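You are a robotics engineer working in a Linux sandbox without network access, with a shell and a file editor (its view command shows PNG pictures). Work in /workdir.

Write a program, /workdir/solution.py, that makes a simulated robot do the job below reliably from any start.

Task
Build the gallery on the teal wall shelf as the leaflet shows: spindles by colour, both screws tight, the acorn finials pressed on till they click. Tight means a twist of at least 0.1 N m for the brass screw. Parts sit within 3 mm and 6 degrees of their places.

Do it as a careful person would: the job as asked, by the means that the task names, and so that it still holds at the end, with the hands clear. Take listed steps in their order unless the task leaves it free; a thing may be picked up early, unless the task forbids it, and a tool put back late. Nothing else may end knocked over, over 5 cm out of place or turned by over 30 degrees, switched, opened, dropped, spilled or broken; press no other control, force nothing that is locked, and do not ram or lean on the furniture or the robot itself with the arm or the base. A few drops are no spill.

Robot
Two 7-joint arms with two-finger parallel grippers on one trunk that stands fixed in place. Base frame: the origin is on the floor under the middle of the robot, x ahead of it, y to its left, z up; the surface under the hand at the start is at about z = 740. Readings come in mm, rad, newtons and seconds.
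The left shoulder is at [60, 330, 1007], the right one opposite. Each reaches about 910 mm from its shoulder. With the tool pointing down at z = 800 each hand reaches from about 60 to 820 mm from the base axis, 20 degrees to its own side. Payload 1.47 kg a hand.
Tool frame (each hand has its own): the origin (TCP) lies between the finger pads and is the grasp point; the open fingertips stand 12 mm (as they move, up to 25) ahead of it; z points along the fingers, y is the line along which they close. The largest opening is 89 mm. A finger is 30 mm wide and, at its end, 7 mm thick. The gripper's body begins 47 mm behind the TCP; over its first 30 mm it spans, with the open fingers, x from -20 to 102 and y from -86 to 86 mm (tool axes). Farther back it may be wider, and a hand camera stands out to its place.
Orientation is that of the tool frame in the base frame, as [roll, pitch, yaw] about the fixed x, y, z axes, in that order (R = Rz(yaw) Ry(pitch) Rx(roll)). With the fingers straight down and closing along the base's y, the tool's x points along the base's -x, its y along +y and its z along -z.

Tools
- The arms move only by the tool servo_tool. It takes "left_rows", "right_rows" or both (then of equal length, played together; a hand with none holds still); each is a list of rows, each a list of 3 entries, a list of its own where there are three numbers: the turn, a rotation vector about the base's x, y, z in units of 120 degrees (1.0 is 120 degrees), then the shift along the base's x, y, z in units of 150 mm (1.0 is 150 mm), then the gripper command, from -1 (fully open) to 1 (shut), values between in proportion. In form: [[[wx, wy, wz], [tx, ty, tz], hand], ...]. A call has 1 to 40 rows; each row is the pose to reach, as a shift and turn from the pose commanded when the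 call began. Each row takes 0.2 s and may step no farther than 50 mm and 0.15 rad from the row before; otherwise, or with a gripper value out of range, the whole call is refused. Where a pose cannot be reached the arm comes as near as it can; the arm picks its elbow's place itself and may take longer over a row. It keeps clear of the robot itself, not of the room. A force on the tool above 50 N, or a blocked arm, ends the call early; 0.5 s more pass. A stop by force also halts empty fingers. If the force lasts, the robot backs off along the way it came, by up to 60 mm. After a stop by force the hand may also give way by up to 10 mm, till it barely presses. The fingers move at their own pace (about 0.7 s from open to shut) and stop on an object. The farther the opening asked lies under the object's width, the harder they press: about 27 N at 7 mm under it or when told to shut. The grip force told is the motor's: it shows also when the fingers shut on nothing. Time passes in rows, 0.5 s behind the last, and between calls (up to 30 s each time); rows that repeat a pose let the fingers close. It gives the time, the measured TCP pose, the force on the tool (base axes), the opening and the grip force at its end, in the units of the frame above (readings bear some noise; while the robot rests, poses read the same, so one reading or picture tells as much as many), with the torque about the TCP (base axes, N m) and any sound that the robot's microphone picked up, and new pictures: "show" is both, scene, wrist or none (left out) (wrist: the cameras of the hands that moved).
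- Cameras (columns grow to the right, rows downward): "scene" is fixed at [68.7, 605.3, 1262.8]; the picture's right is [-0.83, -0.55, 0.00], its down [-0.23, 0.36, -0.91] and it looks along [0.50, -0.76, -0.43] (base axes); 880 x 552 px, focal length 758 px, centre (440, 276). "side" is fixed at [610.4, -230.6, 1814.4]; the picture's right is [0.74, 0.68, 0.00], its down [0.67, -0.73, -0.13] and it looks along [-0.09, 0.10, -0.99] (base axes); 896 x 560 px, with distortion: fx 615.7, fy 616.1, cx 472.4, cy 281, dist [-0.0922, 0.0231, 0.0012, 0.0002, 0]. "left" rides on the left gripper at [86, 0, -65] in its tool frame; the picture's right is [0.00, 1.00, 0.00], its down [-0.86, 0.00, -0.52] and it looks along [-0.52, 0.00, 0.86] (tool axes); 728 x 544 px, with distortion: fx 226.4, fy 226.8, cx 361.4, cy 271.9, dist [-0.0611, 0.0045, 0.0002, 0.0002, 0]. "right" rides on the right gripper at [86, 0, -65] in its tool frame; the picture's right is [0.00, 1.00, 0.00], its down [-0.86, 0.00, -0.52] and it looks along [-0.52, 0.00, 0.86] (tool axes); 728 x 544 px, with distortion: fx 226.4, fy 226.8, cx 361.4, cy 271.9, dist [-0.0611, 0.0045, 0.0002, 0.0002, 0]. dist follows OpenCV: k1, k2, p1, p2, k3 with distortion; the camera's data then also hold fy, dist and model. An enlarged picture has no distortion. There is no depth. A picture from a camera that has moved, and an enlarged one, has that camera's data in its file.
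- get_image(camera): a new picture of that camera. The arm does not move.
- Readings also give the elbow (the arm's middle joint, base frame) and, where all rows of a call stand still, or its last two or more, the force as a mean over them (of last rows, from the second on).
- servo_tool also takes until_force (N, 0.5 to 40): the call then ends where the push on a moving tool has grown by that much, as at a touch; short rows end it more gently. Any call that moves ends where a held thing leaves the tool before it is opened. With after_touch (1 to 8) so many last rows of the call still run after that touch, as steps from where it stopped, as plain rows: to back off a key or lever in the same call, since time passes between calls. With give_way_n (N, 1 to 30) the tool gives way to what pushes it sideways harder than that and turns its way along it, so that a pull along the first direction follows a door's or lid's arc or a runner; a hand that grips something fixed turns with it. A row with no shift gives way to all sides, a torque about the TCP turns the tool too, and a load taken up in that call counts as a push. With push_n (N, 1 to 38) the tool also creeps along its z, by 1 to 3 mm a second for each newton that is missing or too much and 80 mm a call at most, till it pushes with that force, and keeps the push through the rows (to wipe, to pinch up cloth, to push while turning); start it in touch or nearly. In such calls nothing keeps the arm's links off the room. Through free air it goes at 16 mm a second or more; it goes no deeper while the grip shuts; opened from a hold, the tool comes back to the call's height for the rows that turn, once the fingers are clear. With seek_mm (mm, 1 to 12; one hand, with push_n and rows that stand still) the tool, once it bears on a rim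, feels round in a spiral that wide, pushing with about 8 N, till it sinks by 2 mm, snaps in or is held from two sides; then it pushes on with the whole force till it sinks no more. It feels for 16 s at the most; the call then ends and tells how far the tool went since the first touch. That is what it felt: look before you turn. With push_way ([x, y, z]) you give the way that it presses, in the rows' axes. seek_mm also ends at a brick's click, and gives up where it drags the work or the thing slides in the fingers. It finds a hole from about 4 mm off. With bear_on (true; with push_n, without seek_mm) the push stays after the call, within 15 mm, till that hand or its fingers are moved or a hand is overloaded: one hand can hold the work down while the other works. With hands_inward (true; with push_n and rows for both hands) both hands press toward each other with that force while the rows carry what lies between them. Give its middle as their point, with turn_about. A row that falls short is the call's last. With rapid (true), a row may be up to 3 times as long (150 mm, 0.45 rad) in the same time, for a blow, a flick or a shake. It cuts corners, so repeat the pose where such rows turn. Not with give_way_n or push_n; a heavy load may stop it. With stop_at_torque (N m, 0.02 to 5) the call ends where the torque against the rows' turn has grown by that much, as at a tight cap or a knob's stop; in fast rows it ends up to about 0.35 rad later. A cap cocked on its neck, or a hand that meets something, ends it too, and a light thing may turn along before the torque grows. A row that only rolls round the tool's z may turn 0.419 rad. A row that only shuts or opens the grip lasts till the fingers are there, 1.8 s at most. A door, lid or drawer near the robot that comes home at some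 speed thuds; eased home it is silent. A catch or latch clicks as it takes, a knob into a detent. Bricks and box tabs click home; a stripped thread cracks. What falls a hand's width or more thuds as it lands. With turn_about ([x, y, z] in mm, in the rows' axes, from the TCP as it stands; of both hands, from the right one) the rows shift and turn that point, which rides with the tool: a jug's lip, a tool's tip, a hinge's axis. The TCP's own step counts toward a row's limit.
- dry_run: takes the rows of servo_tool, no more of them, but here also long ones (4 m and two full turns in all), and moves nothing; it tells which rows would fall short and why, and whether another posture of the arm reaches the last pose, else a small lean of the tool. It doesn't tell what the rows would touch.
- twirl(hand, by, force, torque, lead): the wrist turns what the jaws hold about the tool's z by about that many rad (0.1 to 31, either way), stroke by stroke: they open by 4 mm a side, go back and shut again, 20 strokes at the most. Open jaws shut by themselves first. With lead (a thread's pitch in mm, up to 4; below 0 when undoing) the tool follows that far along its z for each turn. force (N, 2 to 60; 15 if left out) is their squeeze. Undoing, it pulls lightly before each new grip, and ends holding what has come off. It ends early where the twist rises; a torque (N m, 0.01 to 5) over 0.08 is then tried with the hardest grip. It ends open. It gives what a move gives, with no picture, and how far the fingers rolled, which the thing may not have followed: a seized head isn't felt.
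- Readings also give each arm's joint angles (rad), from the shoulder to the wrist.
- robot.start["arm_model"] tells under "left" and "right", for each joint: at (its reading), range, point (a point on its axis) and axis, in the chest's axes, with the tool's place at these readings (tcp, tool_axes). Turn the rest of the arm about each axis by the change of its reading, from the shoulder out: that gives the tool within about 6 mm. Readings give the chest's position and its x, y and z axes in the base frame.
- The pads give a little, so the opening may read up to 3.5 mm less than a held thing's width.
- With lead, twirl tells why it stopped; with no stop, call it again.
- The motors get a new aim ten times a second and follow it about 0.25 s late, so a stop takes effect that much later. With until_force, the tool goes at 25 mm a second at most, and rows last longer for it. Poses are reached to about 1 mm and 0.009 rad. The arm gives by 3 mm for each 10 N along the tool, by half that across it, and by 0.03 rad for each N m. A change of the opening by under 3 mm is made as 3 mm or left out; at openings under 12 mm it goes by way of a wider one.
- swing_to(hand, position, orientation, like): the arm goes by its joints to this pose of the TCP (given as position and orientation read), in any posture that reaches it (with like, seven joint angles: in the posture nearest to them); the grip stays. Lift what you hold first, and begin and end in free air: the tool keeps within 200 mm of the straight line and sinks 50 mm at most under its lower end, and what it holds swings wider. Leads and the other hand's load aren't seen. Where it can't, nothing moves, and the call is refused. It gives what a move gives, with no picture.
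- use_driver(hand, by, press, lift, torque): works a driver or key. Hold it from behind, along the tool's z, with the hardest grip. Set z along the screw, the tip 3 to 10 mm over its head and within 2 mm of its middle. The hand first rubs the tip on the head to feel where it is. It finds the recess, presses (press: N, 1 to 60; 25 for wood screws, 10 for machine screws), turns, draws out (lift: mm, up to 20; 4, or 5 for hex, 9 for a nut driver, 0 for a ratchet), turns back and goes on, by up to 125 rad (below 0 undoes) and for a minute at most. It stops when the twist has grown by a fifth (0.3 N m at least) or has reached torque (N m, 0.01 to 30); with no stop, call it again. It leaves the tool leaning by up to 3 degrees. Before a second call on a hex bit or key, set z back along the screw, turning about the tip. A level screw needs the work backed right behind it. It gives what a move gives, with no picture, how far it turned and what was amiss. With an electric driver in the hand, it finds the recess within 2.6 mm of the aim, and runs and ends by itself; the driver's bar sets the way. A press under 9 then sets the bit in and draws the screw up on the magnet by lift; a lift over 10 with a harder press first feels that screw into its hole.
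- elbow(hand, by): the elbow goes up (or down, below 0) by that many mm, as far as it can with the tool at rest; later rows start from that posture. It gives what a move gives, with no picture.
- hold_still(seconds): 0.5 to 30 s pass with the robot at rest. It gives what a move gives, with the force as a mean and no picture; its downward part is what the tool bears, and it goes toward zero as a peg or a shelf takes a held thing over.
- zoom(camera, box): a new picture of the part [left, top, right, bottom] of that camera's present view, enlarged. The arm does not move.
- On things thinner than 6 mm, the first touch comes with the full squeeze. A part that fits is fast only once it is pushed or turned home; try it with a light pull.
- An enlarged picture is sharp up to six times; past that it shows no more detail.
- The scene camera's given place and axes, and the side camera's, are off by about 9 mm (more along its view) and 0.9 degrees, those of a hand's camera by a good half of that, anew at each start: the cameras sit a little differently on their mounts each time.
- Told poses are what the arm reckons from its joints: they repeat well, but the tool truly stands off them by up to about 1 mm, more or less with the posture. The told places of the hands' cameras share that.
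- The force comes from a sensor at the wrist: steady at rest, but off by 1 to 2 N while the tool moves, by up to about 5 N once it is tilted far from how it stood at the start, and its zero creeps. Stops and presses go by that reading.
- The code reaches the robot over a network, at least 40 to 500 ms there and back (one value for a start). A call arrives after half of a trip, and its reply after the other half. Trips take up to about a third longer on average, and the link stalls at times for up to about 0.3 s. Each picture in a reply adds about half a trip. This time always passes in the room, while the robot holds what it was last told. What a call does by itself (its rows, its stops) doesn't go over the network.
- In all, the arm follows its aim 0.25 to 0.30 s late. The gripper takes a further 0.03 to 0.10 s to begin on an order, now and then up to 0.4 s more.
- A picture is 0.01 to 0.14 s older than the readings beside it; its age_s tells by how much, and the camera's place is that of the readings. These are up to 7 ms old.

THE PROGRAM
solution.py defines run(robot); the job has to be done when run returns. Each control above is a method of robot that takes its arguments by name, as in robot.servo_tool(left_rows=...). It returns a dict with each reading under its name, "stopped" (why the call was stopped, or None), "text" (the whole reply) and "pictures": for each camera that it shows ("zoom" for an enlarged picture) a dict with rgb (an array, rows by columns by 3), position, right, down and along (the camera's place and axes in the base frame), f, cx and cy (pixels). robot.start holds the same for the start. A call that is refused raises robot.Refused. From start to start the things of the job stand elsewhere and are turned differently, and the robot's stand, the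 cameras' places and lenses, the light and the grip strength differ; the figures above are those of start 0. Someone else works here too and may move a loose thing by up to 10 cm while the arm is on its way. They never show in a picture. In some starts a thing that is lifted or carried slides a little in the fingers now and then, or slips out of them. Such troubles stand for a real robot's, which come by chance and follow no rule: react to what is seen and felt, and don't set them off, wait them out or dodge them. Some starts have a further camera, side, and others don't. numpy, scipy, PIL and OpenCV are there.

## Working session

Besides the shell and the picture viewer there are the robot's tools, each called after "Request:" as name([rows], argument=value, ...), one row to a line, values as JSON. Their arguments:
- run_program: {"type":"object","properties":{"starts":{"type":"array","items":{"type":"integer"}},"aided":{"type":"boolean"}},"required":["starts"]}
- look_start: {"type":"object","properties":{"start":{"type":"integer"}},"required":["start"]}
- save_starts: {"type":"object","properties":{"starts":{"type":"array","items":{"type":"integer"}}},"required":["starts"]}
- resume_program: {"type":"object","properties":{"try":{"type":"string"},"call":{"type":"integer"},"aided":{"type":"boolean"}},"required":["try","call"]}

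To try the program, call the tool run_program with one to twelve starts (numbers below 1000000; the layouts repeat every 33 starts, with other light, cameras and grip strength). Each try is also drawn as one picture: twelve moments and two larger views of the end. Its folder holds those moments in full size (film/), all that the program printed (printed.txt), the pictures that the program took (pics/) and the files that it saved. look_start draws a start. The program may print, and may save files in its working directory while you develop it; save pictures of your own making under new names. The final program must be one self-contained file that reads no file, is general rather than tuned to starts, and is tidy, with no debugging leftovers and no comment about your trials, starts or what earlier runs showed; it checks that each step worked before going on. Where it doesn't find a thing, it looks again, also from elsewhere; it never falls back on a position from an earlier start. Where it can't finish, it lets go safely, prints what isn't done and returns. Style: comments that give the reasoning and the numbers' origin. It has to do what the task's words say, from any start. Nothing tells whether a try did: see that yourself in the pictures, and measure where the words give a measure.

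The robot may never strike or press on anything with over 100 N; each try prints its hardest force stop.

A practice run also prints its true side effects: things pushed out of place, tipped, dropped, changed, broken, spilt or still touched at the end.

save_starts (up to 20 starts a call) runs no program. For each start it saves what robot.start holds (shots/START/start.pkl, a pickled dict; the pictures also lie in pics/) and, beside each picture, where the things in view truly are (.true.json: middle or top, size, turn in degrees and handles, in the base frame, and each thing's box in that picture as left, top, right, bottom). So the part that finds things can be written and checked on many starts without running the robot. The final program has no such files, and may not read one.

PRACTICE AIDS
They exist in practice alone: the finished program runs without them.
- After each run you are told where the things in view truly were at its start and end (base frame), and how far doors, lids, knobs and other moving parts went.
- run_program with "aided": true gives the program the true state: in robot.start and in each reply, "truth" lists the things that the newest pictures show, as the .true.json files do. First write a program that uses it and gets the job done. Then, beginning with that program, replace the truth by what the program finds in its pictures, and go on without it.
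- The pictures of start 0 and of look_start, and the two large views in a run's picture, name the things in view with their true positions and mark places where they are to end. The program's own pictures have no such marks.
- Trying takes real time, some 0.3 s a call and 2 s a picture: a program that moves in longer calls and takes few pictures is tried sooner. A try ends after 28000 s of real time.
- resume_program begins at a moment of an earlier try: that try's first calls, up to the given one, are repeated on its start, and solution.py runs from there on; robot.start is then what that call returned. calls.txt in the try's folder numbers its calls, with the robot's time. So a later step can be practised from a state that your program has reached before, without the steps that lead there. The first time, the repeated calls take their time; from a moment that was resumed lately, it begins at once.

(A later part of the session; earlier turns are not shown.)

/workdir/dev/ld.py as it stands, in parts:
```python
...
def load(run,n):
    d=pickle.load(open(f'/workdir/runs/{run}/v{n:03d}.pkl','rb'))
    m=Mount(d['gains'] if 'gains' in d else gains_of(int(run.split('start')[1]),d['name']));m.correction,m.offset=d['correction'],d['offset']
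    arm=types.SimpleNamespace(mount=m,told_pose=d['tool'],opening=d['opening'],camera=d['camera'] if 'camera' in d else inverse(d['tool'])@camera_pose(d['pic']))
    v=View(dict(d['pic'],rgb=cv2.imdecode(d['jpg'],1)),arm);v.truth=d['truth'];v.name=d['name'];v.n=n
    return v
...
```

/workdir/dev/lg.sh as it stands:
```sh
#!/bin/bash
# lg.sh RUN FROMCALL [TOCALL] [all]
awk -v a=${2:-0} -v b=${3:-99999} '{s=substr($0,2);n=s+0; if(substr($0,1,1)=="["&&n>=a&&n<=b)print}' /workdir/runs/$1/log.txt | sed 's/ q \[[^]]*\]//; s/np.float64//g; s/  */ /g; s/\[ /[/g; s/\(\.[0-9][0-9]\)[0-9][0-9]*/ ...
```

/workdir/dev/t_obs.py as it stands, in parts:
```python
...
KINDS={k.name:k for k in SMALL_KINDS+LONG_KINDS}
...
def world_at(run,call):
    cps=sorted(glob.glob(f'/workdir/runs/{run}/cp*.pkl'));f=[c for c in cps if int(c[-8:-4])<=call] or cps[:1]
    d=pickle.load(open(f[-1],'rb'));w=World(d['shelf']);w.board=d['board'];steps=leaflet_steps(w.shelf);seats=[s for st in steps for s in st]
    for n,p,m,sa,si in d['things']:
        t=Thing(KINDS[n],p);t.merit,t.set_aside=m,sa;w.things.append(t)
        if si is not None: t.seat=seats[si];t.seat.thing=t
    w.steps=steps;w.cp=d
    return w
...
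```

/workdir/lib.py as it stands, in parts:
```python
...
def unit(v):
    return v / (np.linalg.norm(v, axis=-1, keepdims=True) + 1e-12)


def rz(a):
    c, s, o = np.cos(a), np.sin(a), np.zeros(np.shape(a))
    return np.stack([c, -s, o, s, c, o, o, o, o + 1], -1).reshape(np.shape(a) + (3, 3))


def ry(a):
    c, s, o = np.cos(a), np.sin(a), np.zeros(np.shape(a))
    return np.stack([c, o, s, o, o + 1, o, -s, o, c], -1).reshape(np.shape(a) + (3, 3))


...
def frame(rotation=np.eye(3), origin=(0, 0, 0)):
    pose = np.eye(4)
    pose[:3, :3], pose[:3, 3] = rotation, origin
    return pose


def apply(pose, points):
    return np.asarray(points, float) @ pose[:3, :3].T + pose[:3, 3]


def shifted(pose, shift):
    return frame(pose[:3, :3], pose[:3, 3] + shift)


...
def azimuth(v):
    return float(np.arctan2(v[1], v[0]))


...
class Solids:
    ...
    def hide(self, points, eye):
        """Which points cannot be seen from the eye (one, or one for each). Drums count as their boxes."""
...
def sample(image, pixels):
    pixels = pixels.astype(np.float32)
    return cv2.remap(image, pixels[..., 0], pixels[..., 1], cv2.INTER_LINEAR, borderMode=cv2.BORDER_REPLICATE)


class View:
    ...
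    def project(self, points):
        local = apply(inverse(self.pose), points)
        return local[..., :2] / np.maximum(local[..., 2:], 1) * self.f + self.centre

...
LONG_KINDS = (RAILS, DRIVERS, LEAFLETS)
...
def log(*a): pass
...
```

```bash
cd /workdir
cat build.py; cat dev/mkworld.py; grep -h "inspect" runs/023_*/log.txt | sed 's/^\[[^]]*\] inspect //' | python3 -c "
import sys,re,collections,numpy as np
D=collections.defaultdict(list)
for l in sys.stdin:
    n=l[:l.index('[')].strip();a=re.findall(r'\[([^]]*)\]',l);D[n].append([float(x) for x in a[2].split()])
np.set_printoptions(precision=2,suppress=True,linewidth=200)
for k,v in D.items():
    v=np.array(v);print(k,len(v),'share',np.percentile(v[:,0],[0,10,50]),'len',np.percentile(v[:,1],[0,50]),'col',np.percentile(v[:,2],[0,10,50]))
"
```

```text
import sys,glob,re
src=''.join(open(f).read() for f in sorted(glob.glob('/workdir/src/*.py')))
open('/workdir/lib.py','w').write(src+"\ndef log(*a): pass\ndef checkpoint(*a): pass\ndef log_thing(t,length,colour): t.debug=t.share,length,colour\n")
if '--final' in sys.argv: src=re.sub(r'(?m)^ *(log|log_thing|checkpoint)\(.*\n','',src)
else:
    for f in sys.argv[1:]: src+='\n\n'+open(f).read()
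compile(src,'solution.py','exec')
open('/workdir/solution.py','w').write(src)
import sys,time
sys.path.insert(0,'/workdir/dev')
from ld import *
KINDS={k.name:k for k in SMALL_KINDS+LONG_KINDS}
def world_of(run):
    import os
    f=f'/workdir/runs/{run}/world.pkl'
    if not os.path.exists(f):
        vs=[load(run,n) for n in SV];S=shelf_of(run);w=World(S);w.find_board(vs)
        for k in LONG_KINDS: w.find_long(k,vs,*((apply(S,(330,0,0)),200) if k is LEAFLETS else (apply(S,(0,0,0)),400)))
        w.find_small(vs)
        pickle.dump((w.shelf,w.board,[(t.kind.name,t.pose,t.merit) for t in w.things]),open(f,'wb'))
    S,B,T=pickle.load(open(f,'rb'));w=World(S);w.board=B
    for n,p,m in T:
        t=Thing(KINDS[n],p);t.merit=m;w.things.append(t)
    return w
def arms_of(i):
    r=types.SimpleNamespace(start=pickle.load(open(f'/workdir/shots/{i}/start.pkl','rb')))
    return [Arm(r,n) for n in('left','right')]
def yt(p): return 'yaw %4.0f tilt %4.0f'%(azimuth(np.cross(p[:3,1],-UP))/DEG,np.arctan2(p[2,0],-p[2,2])/DEG)
post 27 share [0.98 0.99 1.  ] len [138.03 138.63] col [0.2  0.24 0.74]
ferrule 75 share [0.65 0.75 1.  ] len [ 73.13 129.39] col [0.   0.45 0.87]
blue spindle 19 share [1. 1. 1.] len [104.19 138.02] col [0.44 0.47 0.63]
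orange spindle 20 share [0.97 0.99 1.  ] len [145.87 175.25] col [0.29 0.38 0.65]
yellow spindle 10 share [0.97 0.97 1.  ] len [153.75 166.03] col [0.42 0.49 0.56]
rail 11 share [0.7  0.93 0.98] len [508.79 711.33] col [0.02 0.28 0.51]
screw 25 share [0.66 0.79 0.95] len [80.59 94.84] col [0.   0.11 0.26]
screwdriver 33 share [0.76 0.8  0.83] len [446.57 468.78] col [1. 1. 1.]
finial 18 share [0.93 0.95 0.97] len [ 97.35 142.64] col [0.44 0.54 0.78]
```

```bash
cd /workdir; cat > dev/t_col2.py <<'E'
from t_obs import *
import collections
np.set_printoptions(precision=2,suppress=True,linewidth=200)
D=collections.defaultdict(list)
for run in sorted(os.path.basename(x) for x in glob.glob('/workdir/runs/023_*')):
    txt=open(f'/workdir/runs/{run}/log.txt').read()
    for m in re.finditer(r'\[ *(\d+) +[0-9.]+\] view (\d+) \w+ f (\d+)\n.*\] inspect ([a-z ]+) \[([^]]*)\] \[([^]]*)\] \[([^]]*)\]',txt):
        k=KINDS[m[4]]
        if k in LONG_KINDS: continue
        mid,ax,dbg=(np.array(m[i].split(),float) for i in (5,6,7))
        if dbg[0]<0.78: continue
        v=load(run,int(m[2]));w=world_at(run,int(m[1]));others=w.fixed
        pose=frame(rz(azimuth(ax))@ry(np.arccos(np.clip(unit(ax)[2],-1,1))));pose=shifted(pose,mid-apply(pose,k.shape.middle))
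        core=apply(pose,k.shape.core);core=core[~others.hide(core,v.eye)]
        T=sample(v.tone,v.project(core)[None])[0]
        D[k.name].append((run[9:],int(m[2]),ax[2],np.median(T,0),T))
pickle.dump(D,open('/tmp/col2.pkl','wb'))
for k,v in D.items():
    M=np.array([x[3] for x in v]);print(k,len(v),KINDS[k].colour,'\n   med',np.median(M,0),'min',M.min(0),'max',M.max(0))
    if k in('screw','blue spindle'):
        for x in v: print('     ',x[0],x[1],x[2],x[3],np.percentile(x[4][:,1],[20,80]))
E
cd dev; python3 t_col2.py
```

```text
post 27 ((0.02, -0.11, 0.4), (0.08, 0.13, 0.27)) 
   med [ 0.03 -0.16  0.4 ] min [-0.05 -0.17  0.39] max [0.05 0.   0.4 ]
ferrule 65 ((-0.02, 0.04, 0.4), (0.1, 0.15, 0.2)) 
   med [-0.   0.   0.4] min [-0.06 -0.01  0.4 ] max [0.02 0.09 0.4 ]
blue spindle 19 ((-0.12, 0.32, 0), (0.17, 0.19, 9)) 
   med [0.06 0.02 0.19] min [-0.01 -0.1   0.05] max [0.15 0.09 0.32]
      10 102 1.0 [0.07 0.02 0.25] [-0.32  0.3 ]
      10 126 1.0 [0.07 0.03 0.25] [-0.33  0.34]
      11 77 1.0 [0.06 0.09 0.16] [-0.34  0.33]
      11 95 1.0 [ 0.11 -0.01  0.32] [-0.34  0.3 ]
      13 67 1.0 [-0.01  0.05  0.14] [-0.31  0.32]
      13 91 1.0 [-0.01  0.08  0.08] [-0.35  0.3 ]
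      2 71 1.0 [ 0.09 -0.02  0.19] [-0.34  0.31]
      2 89 1.0 [ 0.08 -0.06  0.19] [-0.31  0.32]
      4 64 1.0 [ 0.09 -0.03  0.21] [-0.34  0.29]
      4 88 1.0 [ 0.06 -0.01  0.23] [-0.35  0.28]
      5 67 1.0 [0.04 0.02 0.3 ] [-0.32  0.31]
      5 91 1.0 [0.01 0.06 0.1 ] [-0.34  0.29]
      6 65 1.0 [0.09 0.02 0.23] [-0.33  0.3 ]
      6 93 1.0 [ 0.11 -0.03  0.29] [-0.35  0.32]
      7 73 1.0 [0.05 0.05 0.14] [-0.35  0.31]
      7 91 1.0 [0.05 0.05 0.05] [-0.35  0.3 ]
      8 64 1.0 [ 0.15 -0.1   0.28] [-0.35  0.3 ]
      9 64 1.0 [0.03 0.08 0.14] [-0.36  0.31]
      9 88 1.0 [0.06 0.04 0.16] [-0.36  0.32]
orange spindle 20 ((0.52, -0.35, 0), (0.16, 0.15, 9)) 
   med [ 0.39 -0.32  0.38] min [ 0.34 -0.34  0.1 ] max [ 0.45 -0.3   0.4 ]
yellow spindle 10 ((0.2, -0.92, 0), (0.13, 0.4, 9)) 
   med [ 0.23 -0.78  0.4 ] min [ 0.21 -0.83  0.28] max [ 0.24 -0.67  0.4 ]
screw 23 ((0.22, -1.0, 0), (0.17, 0.52, 9)) 
   med [ 0.35 -1.21  0.16] min [-0.04 -1.35  0.05] max [ 0.38 -0.23  0.4 ]
      10 138 0.12 [ 0.35 -1.12  0.15] [-1.18 -0.96]
      10 144 0.12 [ 0.35 -1.2   0.19] [-1.31 -0.92]
      10 147 0.12 [ 0.37 -1.22  0.14] [-1.36 -1.07]
      11 130 0.12 [ 0.36 -1.15  0.08] [-1.28 -1.01]
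      13 103 1.0 [ 0.19 -0.75  0.4 ] [-1.08 -0.7 ]
      13 109 0.12 [ 0.28 -1.15  0.13] [-1.34 -1.05]
      13 112 0.12 [ 0.28 -1.08  0.22] [-1.36 -0.89]
      2 101 0.12 [ 0.35 -1.21  0.32] [-1.34 -1.09]
      2 107 0.12 [ 0.32 -1.11  0.28] [-1.28 -0.77]
      2 110 0.12 [ 0.32 -1.09  0.25] [-1.27 -0.87]
      4 100 0.12 [ 0.37 -1.24  0.06] [-1.47 -0.98]
      4 106 0.12 [ 0.35 -1.18  0.15] [-1.35 -0.88]
      5 103 0.12 [ 0.37 -1.28  0.11] [-1.5  -1.15]
      5 109 0.12 [ 0.37 -1.35  0.14] [-1.49 -1.16]
      5 112 0.12 [ 0.35 -1.33  0.18] [-1.46 -1.17]
      7 105 0.12 [ 0.36 -1.28  0.05] [-1.45 -1.17]
      7 108 0.12 [ 0.38 -1.15  0.4 ] [-1.27 -1.05]
      7 111 0.12 [ 0.37 -1.22  0.26] [-1.37 -0.93]
      7 117 0.13 [ 0.36 -1.35  0.16] [-1.48 -1.08]
      7 120 0.12 [ 0.36 -1.23  0.22] [-1.35 -0.95]
      9 107 0.12 [ 0.35 -1.25  0.07] [-1.33 -1.05]
      9 110 0.12 [ 0.37 -1.29  0.11] [-1.37 -1.05]
      9 147 1.0 [-0.04 -0.23  0.4 ] [-1.27 -0.21]
finial 18 ((0.02, -0.11, 0.4), (0.08, 0.13, 0.27)) 
   med [ 0.01 -0.13  0.4 ] min [-0.01 -0.17  0.4 ] max [0.05 0.   0.4 ]
```

```bash
cd /workdir; for r in runs/023_*; do grep -H -A3 "push_n" $r/log.txt | grep -v "view\|INSERTED" | sed 's/ q \[[^]]*\]//; s/ T \[[^]]*\]//; s/runs.023_//; s/.log.txt//; s/  */ /g' | cut -c1-190; done | head -50
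```

```text
start10:[1291 1937.4] r servo_tool 15 {'push_n': 18, 'push_way': [0, 0, -1]} p [ 650.4 -230.1 870.8] yaw 60 tilt 90 w 21.1 27.8 F [-3. -1.7 18.7] 
start10-[1292 1938.8] r servo_tool 1 p [ 650.6 -230.4 870.4] yaw 60 tilt 90 w 29.5 0.1 F [-0.5 0.5 0. ] 
start10-[1293 1940.2] r servo_tool 4 p [ 647.5 -230. 905.5] yaw 60 tilt 89 w 29.5 0.0 F [-0.4 1.3 -0.9] 
--
start10:[1340 2016.0] r servo_tool 15 {'push_n': 18, 'push_way': [0, 0, -1]} p [647.4 56.7 871.2] yaw -0 tilt 93 w 20.9 28.0 F [-2.5 -2.8 18.1] ['heard: snap']
start10-[1341 2017.5] r servo_tool 1 p [647.9 57.2 871.2] yaw -0 tilt 93 w 29.5 0.2 F [-0.1 0.3 0.4] 
start10-[1342 2018.7] r servo_tool 3 p [644.5 56.4 899.7] yaw 0 tilt 91 w 29.5 0.1 F [-0.2 0.1 0.1] 
--
start10:[1356 2038.5] r servo_tool 15 {'push_n': 30, 'push_way': [0, 0, -1]} p [ 665. -212.2 910.1] yaw 12 tilt 1 w 0.0 22.2 F [-6.4 -1.2 30.6] 
start10-[1356 2038.5] pressed [ 4.17 0.72 -0.32] [-6.4 -1.2 30.6] None
start10-[1357 2039.5] r servo_tool 2 p [ 661.2 -212.6 909.8] yaw 12 tilt -0 w 0.0 22.8 F [-0.9 1.1 4.4] 
start10-[1358 2040.5] r servo_tool 2 p [ 664.7 -212.7 926.8] yaw 12 tilt 1 w 0.0 22.9 F [-0.7 0.9 0. ] 
--
start10:[1369 2054.4] r servo_tool 15 {'push_n': 30, 'push_way': [0, 0, -1]} p [ 665.7 -212.1 909.8] yaw 13 tilt 1 w 0.0 23.3 F [-6.5 -1.4 30.6] 
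start10-[1369 2054.4] pressed [ 4.52 0.68 -0.59] [-6.5 -1.4 30.6] None
start10-[1370 2055.4] r servo_tool 2 p [ 661.7 -212.4 909.9] yaw 13 tilt -0 w 0.0 22.7 F [-1.4 0.4 4.5] 
start10-[1371 2056.5] r servo_tool 2 p [ 665.2 -212.3 925.8] yaw 13 tilt 0 w 0.0 23.0 F [-0.7 0.3 -0.6] 
--
start10:[1379 2067.6] r servo_tool 15 {'push_n': 30, 'push_way': [0, 0, -1]} p [ 665.5 -212.7 909.4] yaw 13 tilt 1 w 0.0 22.5 F [-6.8 -1.3 30.9] 
start10-[1379 2067.6] pressed [ 3.88 0.06 -1.03] [-6.8 -1.3 30.9] None
start10-[1380 2068.6] r servo_tool 2 p [ 662.4 -212.4 909.5] yaw 13 tilt 0 w 0.0 22.5 F [-1.4 0.4 6.1] 
start10-[1381 2069.8] r servo_tool 2 p [ 664.2 -213.2 925.9] yaw 12 tilt 1 w 0.0 22.7 F [-0.4 0.6 0.5] 
--
start10:[1389 2081.1] r servo_tool 15 {'push_n': 30, 'push_way': [0, 0, -1]} p [ 666.1 -212.4 908.7] yaw 12 tilt 1 w 0.0 22.4 F [-6.2 -1.3 29.6] 
start10-[1389 2081.1] pressed [ 4.13 0.29 -1.69] [-6.2 -1.3 29.6] None
start10-[1390 2082.1] r servo_tool 2 p [ 663.1 -212.2 908.8] yaw 12 tilt 0 w 0.0 22.7 F [-1.5 0.3 6. ] 
start10-[1391 2083.1] r servo_tool 2 p [ 665.3 -212.3 925.2] yaw 12 tilt 1 w 0.0 22.6 F [-0.8 0.9 0. ] 
--
start10:[1399 2094.3] r servo_tool 15 {'push_n': 30, 'push_way': [0, 0, -1]} p [ 665.8 -212.8 908.6] yaw 13 tilt 1 w 0.0 22.3 F [-6.5 -2.4 29.7] 
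start10-[1399 2094.3] pressed [ 3.51 -0.31 -1.88] [-6.5 -2.4 29.7] None
start10-[1400 2095.3] r servo_tool 2 p [ 662.7 -212.9 908.9] yaw 13 tilt 0 w 0.0 23.1 F [-1.3 0.5 5.4] 
start10-[1401 2096.5] r servo_tool 2 p [ 665.9 -213.1 924.8] yaw 13 tilt 0 w 0.0 23.0 F [-0.5 0.1 0.6] ['heard: thud']
--
start10:[1409 2107.9] r servo_tool 15 {'push_n': 30, 'push_way': [0, 0, -1]} p [ 668.7 -212.4 884.8] yaw 12 tilt 2 w 0.0 22.2 F [-4.4 -2. 29.9] 
start10-[1409 2107.9] pressed [ 6.24 0.14 -25.72] [-4.4 -2. 29.9] None
start10-[1410 2108.9] r servo_tool 2 p [ 662.9 -212.5 884.6] yaw 12 tilt 1 w 0.0 22.0 F [-0.5 0.3 5.6] 
start10-[1411 2109.9] r servo_tool 2 p [ 668.5 -212.7 901. ] yaw 12 tilt 1 w 0.0 22.9 F [-0.5 0.5 0.2] 
--
start10:[1419 2121.5] r servo_tool 15 {'push_n': 30, 'push_way': [0, 0, -1]} p [ 668.7 -212.5 884.9] yaw 13 tilt 2 w 0.0 22.1 F [-4.2 -1.7 29.8] 
start10-[1419 2121.5] pressed [ 5.89 0.15 -25.54] [-4.2 -1.7 29.8] None
start10-[1420 2122.5] r servo_tool 2 p [ 663.3 -212.5 884.7] yaw 12 tilt 0 w 0.0 22.2 F [-1.4 0.1 5.6] 
start10-[1421 2123.5] r servo_tool 2 p [ 667.6 -212.8 900.3] yaw 12 tilt 1 w 0.0 22.9 F [-0.6 0.4 0.3] 
--
start10:[1429 2136.3] r servo_tool 15 {'push_n': 30, 'push_way': [0, 0, -1]} p [ 668.7 -212.4 884.8] yaw 12 tilt 2 w 0.0 21.9 F [-4. -2.1 29.8] 
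start10-[1429 2136.3] pressed [ 5.8 -0.06 -25.63] [-4. -2.1 29.8] None
start10-[1430 2137.3] r servo_tool 2 p [ 663.5 -212.3 884.8] yaw 12 tilt 0 w 0.0 22.1 F [-0.6 0. 5.1] 
start10-[1431 2138.3] r servo_tool 2 p [ 668.2 -212.4 901.1] yaw 13 tilt 1 w 0.0 22.6 F [-0.5 0.3 0.3] 
start2:[924 1858.5] r servo_tool 15 {'push_n': 18, 'push_way': [0, 0, -1]} p [ 646.7 -105.9 869.8] yaw -30 tilt 92 w 19.9 26.1 F [-2.7 -2.1 17.2] ['heard: snap']
start2-[925 1860.3] r servo_tool 1 p [ 647.1 -106.4 870.2] yaw -30 tilt 92 w 28.8 0.1 F [-0.2 -1.8 2.4] 
start2-[926 1861.9] r servo_tool 3 p [ 643.5 -105.1 901.9] yaw -30 tilt 91 w 28.8 0.0 F [ 0.3 0.1 -0.2] 
```

```bash
cd /workdir; grep -H -B6 -A2 "no free way" runs/023_start{5,11}/log.txt | sed 's/ T \[[^]]*\]//; s/runs.023_//; s/.log.txt//; s/  */ /g' | cut -c1-210 | head -44
```

```text
start5-[809 1298.3] r servo_tool 1 p [ 508.4 -424.6 816.2] yaw 165 tilt -4 w 20.8 27.5 F [-0.5 -0.8 -0.1] q [-1.17 0.29 0.95 2.33 -0.42 0.6 -2.77] 
start5-[810 1299.4] r servo_tool 2 p [ 508.4 -424. 803.9] yaw 165 tilt -4 w 20.8 27.8 F [ 0.3 -0.6 0.5] q [-1.13 0.32 0.91 2.33 -0.47 0.58 -2.74] 
start5-[811 1303.3] r servo_tool 16 {'until_force': 3} p [ 508.3 -424.9 775.8] yaw 165 tilt -4 w 20.8 28.0 F [-0.2 -0.5 0.3] q [-1.05 0.4 0.81 2.33 -0.59 0.53 -2.66] stopped in row 16 (right hand): the force on
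start5-[811 1303.3] peck 0 [ 0.1 0. -0.1] [-0.2 -0.5 0.3]
start5-[812 1304.4] r servo_tool 1 p [ 508.4 -425. 775.7] yaw 165 tilt -4 w 29.4 0.0 F [ 0. -0.4 -0.3] q [-1.05 0.4 0.81 2.33 -0.59 0.53 -2.66] 
start5-[813 1305.6] r servo_tool 3 p [ 508. -424.6 811.1] yaw 165 tilt -4 w 29.4 0.1 F [-0.1 -0.6 0.1] q [-1.15 0.3 0.93 2.34 -0.44 0.59 -2.76] 
start5:[813 1305.6] TROUBLE no free way for the right hand
start5-[813 1305.6] CHECKPOINT 813 16 cpu 216
start5-[814 1308.4] r servo_tool 9 p [ 528.4 -485.6 883.2] yaw 105 tilt 19 w 29.4 0.0 F [ 0. -0.2 -0.1] q [-1.13 0.43 0.79 1.87 -0.03 1.16 -2.17] 
--
start5-[827 1325.8] r servo_tool 1 p [ 509.3 -425.7 814.2] yaw 166 tilt 0 w 20.8 27.8 F [-0.3 -0.8 0.1] q [-1.13 0.35 0.94 2.25 -0.43 0.72 -2.8 ] 
start5-[828 1326.9] r servo_tool 2 p [ 509.1 -426.4 802.4] yaw 166 tilt 0 w 20.8 27.9 F [-0.2 -0.4 -0.1] q [-1.11 0.38 0.9 2.25 -0.46 0.7 -2.77] 
start5-[829 1330.7] r servo_tool 16 {'until_force': 3} p [ 509.2 -426.7 774.8] yaw 166 tilt 0 w 20.8 28.3 F [-0.3 -0.8 0.6] q [-1.05 0.45 0.82 2.26 -0.55 0.65 -2.71] stopped in row 16 (right hand): the force on
start5-[829 1330.7] peck 0 [ 0. -0.7 0.1] [-0.3 -0.8 0.6]
start5-[830 1331.8] r servo_tool 1 p [ 509.2 -426.7 774.8] yaw 166 tilt 0 w 29.4 0.0 F [-0.1 -0.8 0.3] q [-1.05 0.45 0.82 2.26 -0.55 0.65 -2.71] 
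start5-[831 1333.0] r servo_tool 3 p [ 509.4 -426.6 810.2] yaw 166 tilt 0 w 29.4 0.1 F [-0.1 -0.5 -0.2] q [-1.12 0.36 0.92 2.25 -0.44 0.71 -2.79] 
start5:[831 1333.0] TROUBLE no free way for the right hand
start5-[831 1333.0] CHECKPOINT 831 16 cpu 220
start5-[832 1335.9] r servo_tool 9 p [ 527.5 -486.3 883.3] yaw 105 tilt 19 w 29.4 0.1 F [-0.5 -1. -0.2] q [-1.12 0.42 0.78 1.87 -0.03 1.15 -2.18] 
--
start5-[845 1353.2] r servo_tool 1 p [ 508.7 -426.4 815.1] yaw 165 tilt 0 w 20.8 28.1 F [-0.3 -0.6 0.3] q [-1.13 0.34 0.93 2.26 -0.41 0.72 -2.8 ] 
start5-[846 1354.3] r servo_tool 2 p [ 508.8 -426.5 803.1] yaw 165 tilt 0 w 20.8 27.7 F [ 0. -0.4 -0.1] q [-1.11 0.37 0.9 2.26 -0.45 0.7 -2.77] 
start5-[847 1358.2] r servo_tool 16 {'until_force': 3} p [ 508.9 -425.7 775.5] yaw 165 tilt 0 w 20.8 27.3 F [-0.2 -0.9 0.6] q [-1.04 0.44 0.82 2.26 -0.54 0.64 -2.71] stopped in row 16 (right hand): the force on
start5-[847 1358.2] peck 0 [0. 1.1 0.1] [-0.2 -0.9 0.6]
start5-[848 1359.2] r servo_tool 1 p [ 509.3 -426.6 775.6] yaw 165 tilt 0 w 29.4 0.0 F [ 0. -0.7 0. ] q [-1.04 0.44 0.82 2.26 -0.54 0.64 -2.71] 
start5-[849 1360.5] r servo_tool 3 p [ 508.5 -426.5 810.4] yaw 165 tilt 0 w 29.4 0.2 F [-0.1 -0.8 -0.2] q [-1.12 0.35 0.91 2.26 -0.42 0.71 -2.79] 
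start5:[849 1360.5] TROUBLE no free way for the right hand
start5-[849 1360.5] CHECKPOINT 849 16 cpu 223
start5-[850 1363.4] r servo_tool 9 p [ 527.9 -485.9 884. ] yaw 105 tilt 19 w 29.4 0.0 F [ 0. -0.9 -0.2] q [-1.11 0.42 0.77 1.87 -0.02 1.15 -2.18] 
--
start5-[863 1380.4] r servo_tool 1 p [ 509.3 -425.5 815.8] yaw 165 tilt -4 w 20.8 27.6 F [ 0.3 -0.5 0.3] q [-1.14 0.29 0.93 2.32 -0.4 0.62 -2.8 ] 
start5-[864 1381.5] r servo_tool 2 p [ 509.2 -425.9 803.5] yaw 165 tilt -4 w 20.8 27.7 F [-0.1 -0.4 0.1] q [-1.11 0.33 0.89 2.32 -0.45 0.59 -2.77] 
start5-[865 1385.4] r servo_tool 16 {'until_force': 3} p [ 509.2 -425.6 775.7] yaw 165 tilt -3 w 20.8 28.1 F [ 0.3 -0.7 0.5] q [-1.03 0.4 0.79 2.32 -0.56 0.54 -2.69] stopped in row 16 (right hand): the force on
start5-[865 1385.4] peck 0 [ 0.2 -0.2 -0.1] [ 0.3 -0.7 0.5]
start5-[866 1386.5] r servo_tool 1 p [ 509.2 -425.6 775.7] yaw 165 tilt -3 w 29.4 0.0 F [ 0.2 -0.5 0. ] q [-1.03 0.4 0.79 2.32 -0.56 0.54 -2.69] 
start5-[867 1387.7] r servo_tool 3 p [ 509.3 -425.5 810.8] yaw 165 tilt -4 w 29.4 0.0 F [ 0. -0.6 -0.2] q [-1.13 0.3 0.91 2.32 -0.42 0.61 -2.79] 
start5:[867 1387.7] TROUBLE no free way for the right hand
start5-[867 1387.7] CHECKPOINT 867 16 cpu 226
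start5-[868 1390.5] r servo_tool 9 p [ 527.8 -485.4 882.8] yaw 105 tilt 19 w 29.4 0.0 F [-0.1 -0.8 0.2] q [-1.1 0.42 0.76 1.87 -0.02 1.15 -2.18] 
--
start5-[881 1407.9] r servo_tool 1 p [ 510.5 -425.2 813.5] yaw 165 tilt 0 w 20.8 27.2 F [ 0.2 -0.6 0.2] q [-1.1 0.35 0.9 2.25 -0.41 0.73 -2.8 ] 
start5-[882 1409.0] r servo_tool 2 p [ 509.6 -425.7 802. ] yaw 165 tilt 0 w 20.8 28.1 F [ 0.1 -0.2 0.5] q [-1.08 0.37 0.87 2.25 -0.44 0.7 -2.77] 
start5-[883 1412.9] r servo_tool 16 {'until_force': 3} p [ 509.7 -426.4 774.7] yaw 165 tilt 0 w 20.8 27.7 F [-0.7 -0.4 0.5] q [-1.02 0.44 0.8 2.25 -0.53 0.65 -2.72] stopped in row 16 (right hand): the force on 
start5-[883 1412.9] peck 0 [-0.2 -0.4 0. ] [-0.7 -0.4 0.5]
```

```bash
cd /workdir; W=200 dev/lg.sh 023_start5 796 808 all | cut -c1-200; grep -n "^\[80[0-9] " runs/023_start5/log.txt | grep -o "^[0-9]*:\[[0-9]*\|q \[[^]]*\]" | paste - - | head -12; echo; n=$(grep -m1 "no free way" runs/023_start11/log.txt | grep -o "^\[ *[0-9]*" | tr -d '[ '); W=200 dev/lg.sh 023_start11 $((n-16)) $((n-4)) all
```

```text
796 r sv 10 p [526.9 -485.9 884. ] yaw 105 tilt 19 w 29.4 0.1 F [0. -0.9 -0.2] T [0.16 0.01 -0.01] 
798 view 164 right f 398
800 view 165 right f 1337
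800 inspect finial [512.77 -426.48 759.51] [-0.96 0.27 -0.08] [0.96 145.32 0.77] moved [0.2 -0.13 -0.02]
800 plan right Hold 3.9 [508.32 -425.25 775.66] yaw 165 tilt -4 33.2 -> [557.77 57.69 855.59] yaw -15 tilt 90
801 r sv 1 p [527.1 -485.4 884.2] yaw 105 tilt 19 w 33.5 0.1 F [-0.2 -0.9 0. ] T [0.14 -0.04 -0.02] 
802 r swing_to p [508.5 -425.1 811.2] yaw 165 tilt -4 w 33.5 0.0 F [-0.3 -0.9 -0.1] T [0.13 -0.05 0.02] 
804 view 166 right f 1122
804 approach [512.7 -426.29 759.29] [-0.96 0.26 -0.05] 0.96 0.59
805 r sv 5 {'until_force': 4} p [508.3 -424.9 775.9] yaw 165 tilt -4 w 33.5 0.1 F [-0.2 -0.6 0. ] T [0.07 -0.04 0.01] 
806 r sv 1 p [508.2 -424.9 775.9] yaw 165 tilt -4 w 20.8 27.5 F [-0.2 -0.7 -0.2] T [0.09 -0.04 0.01] 
806 picked [-17.91 -0.18 17.26] [1. 0. -0.02] [-0.2 -0.7 -0.2]
807 r sv 4 p [507.9 -425.8 816.1] yaw 165 tilt -4 w 20.8 27.7 F [-0.6 -0.6 0.1] T [0.09 -0.09 0.01] 
808 r sv 2 p [508.5 -424.6 845.8] yaw 165 tilt -4 w 20.8 28.0 F [0.1 -0.6 0. ] T [0.07 0. 0.01] 
948:[800	949:[800
950:[800	951:[801
q [-0.83  0.35  0.45  1.87  0.13  1.16 -2.29]	952:[802
q [-1.16  0.3   0.94  2.33 -0.45  0.59 -2.76]	953:[804
954:[804	955:[805
q [-1.06  0.4   0.81  2.33 -0.59  0.53 -2.65]	956:[806
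q [-1.06  0.4   0.81  2.33 -0.59  0.53 -2.65]	957:[806
958:[807	q [-1.18  0.29  0.95  2.33 -0.42  0.6  -2.78]
959:[808	q [-1.25  0.2   1.05  2.32 -0.28  0.66 -2.87]
960:[809	q [-1.17  0.29  0.95  2.33 -0.42  0.6  -2.77]

279 view 64 right f 396
281 view 65 right f 1337
281 inspect ferrule [409.54 -435.63 750.94] [-0.99 0.11 0. ] [1. 77.07 0.59] moved [-0.28 -0.12 0.01]
281 plan right Hold 5.1 [390.81 -433.6 769.14] yaw 174 tilt -15 34 -> [606.91 -40.03 765.93] yaw 0 tilt 75
282 r sv 1 p [357.8 -465.1 877.9] yaw 30 tilt 19 w 34.1 0.0 F [0.2 -0.1 0. ] T [0.01 0.02 0.01] 
283 r swing_to p [484.3 -515.2 907.2] yaw 100 tilt -26 w 34.1 0.1 F [-0.1 0. -0.1] T [-0.01 -0.03 0.01] 
284 r swing_to p [390.9 -433.8 804.2] yaw 174 tilt -15 w 34.1 0.2 F [0.3 -0.1 0. ] T [0.01 0.03 0.01] 
286 view 66 right f 1303
286 approach [409.56 -435.48 749.98] [-0.99 0.12 -0. ] 0.98 1.00
287 r sv 5 {'until_force': 4} p [390.8 -433.3 769.3] yaw 174 tilt -15 w 34.1 0.0 F [0. -0.1 0. ] T [0. -0.01 0. ] 
288 r sv 1 p [390.7 -433.3 769.5] yaw 174 tilt -15 w 22.0 27.4 F [0.1 -0.2 0. ] T [0.02 0. 0.01] 
288 picked [-20.13 -0.18 25.5 ] [0.97 0.01 -0.25] [0.1 -0.2 0. ]
289 r sv 4 p [390.5 -433.3 809.3] yaw 174 tilt -15 w 22.0 27.7 F [0.2 -0.2 0.2] T [0.02 0.03 0.01] 
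290 r sv 2 p [390.5 -433.2 839.8] yaw 174 tilt -15 w 22.0 28.1 F [0. -0.1 0. ] T [0.01 0. 0.01] 
291 r sv 1 p [391.1 -433.8 810. ] yaw 174 tilt -15 w 22.0 28.1 F [0.2 -0.1 0. ] T [0. 0.02 0.01] 
```

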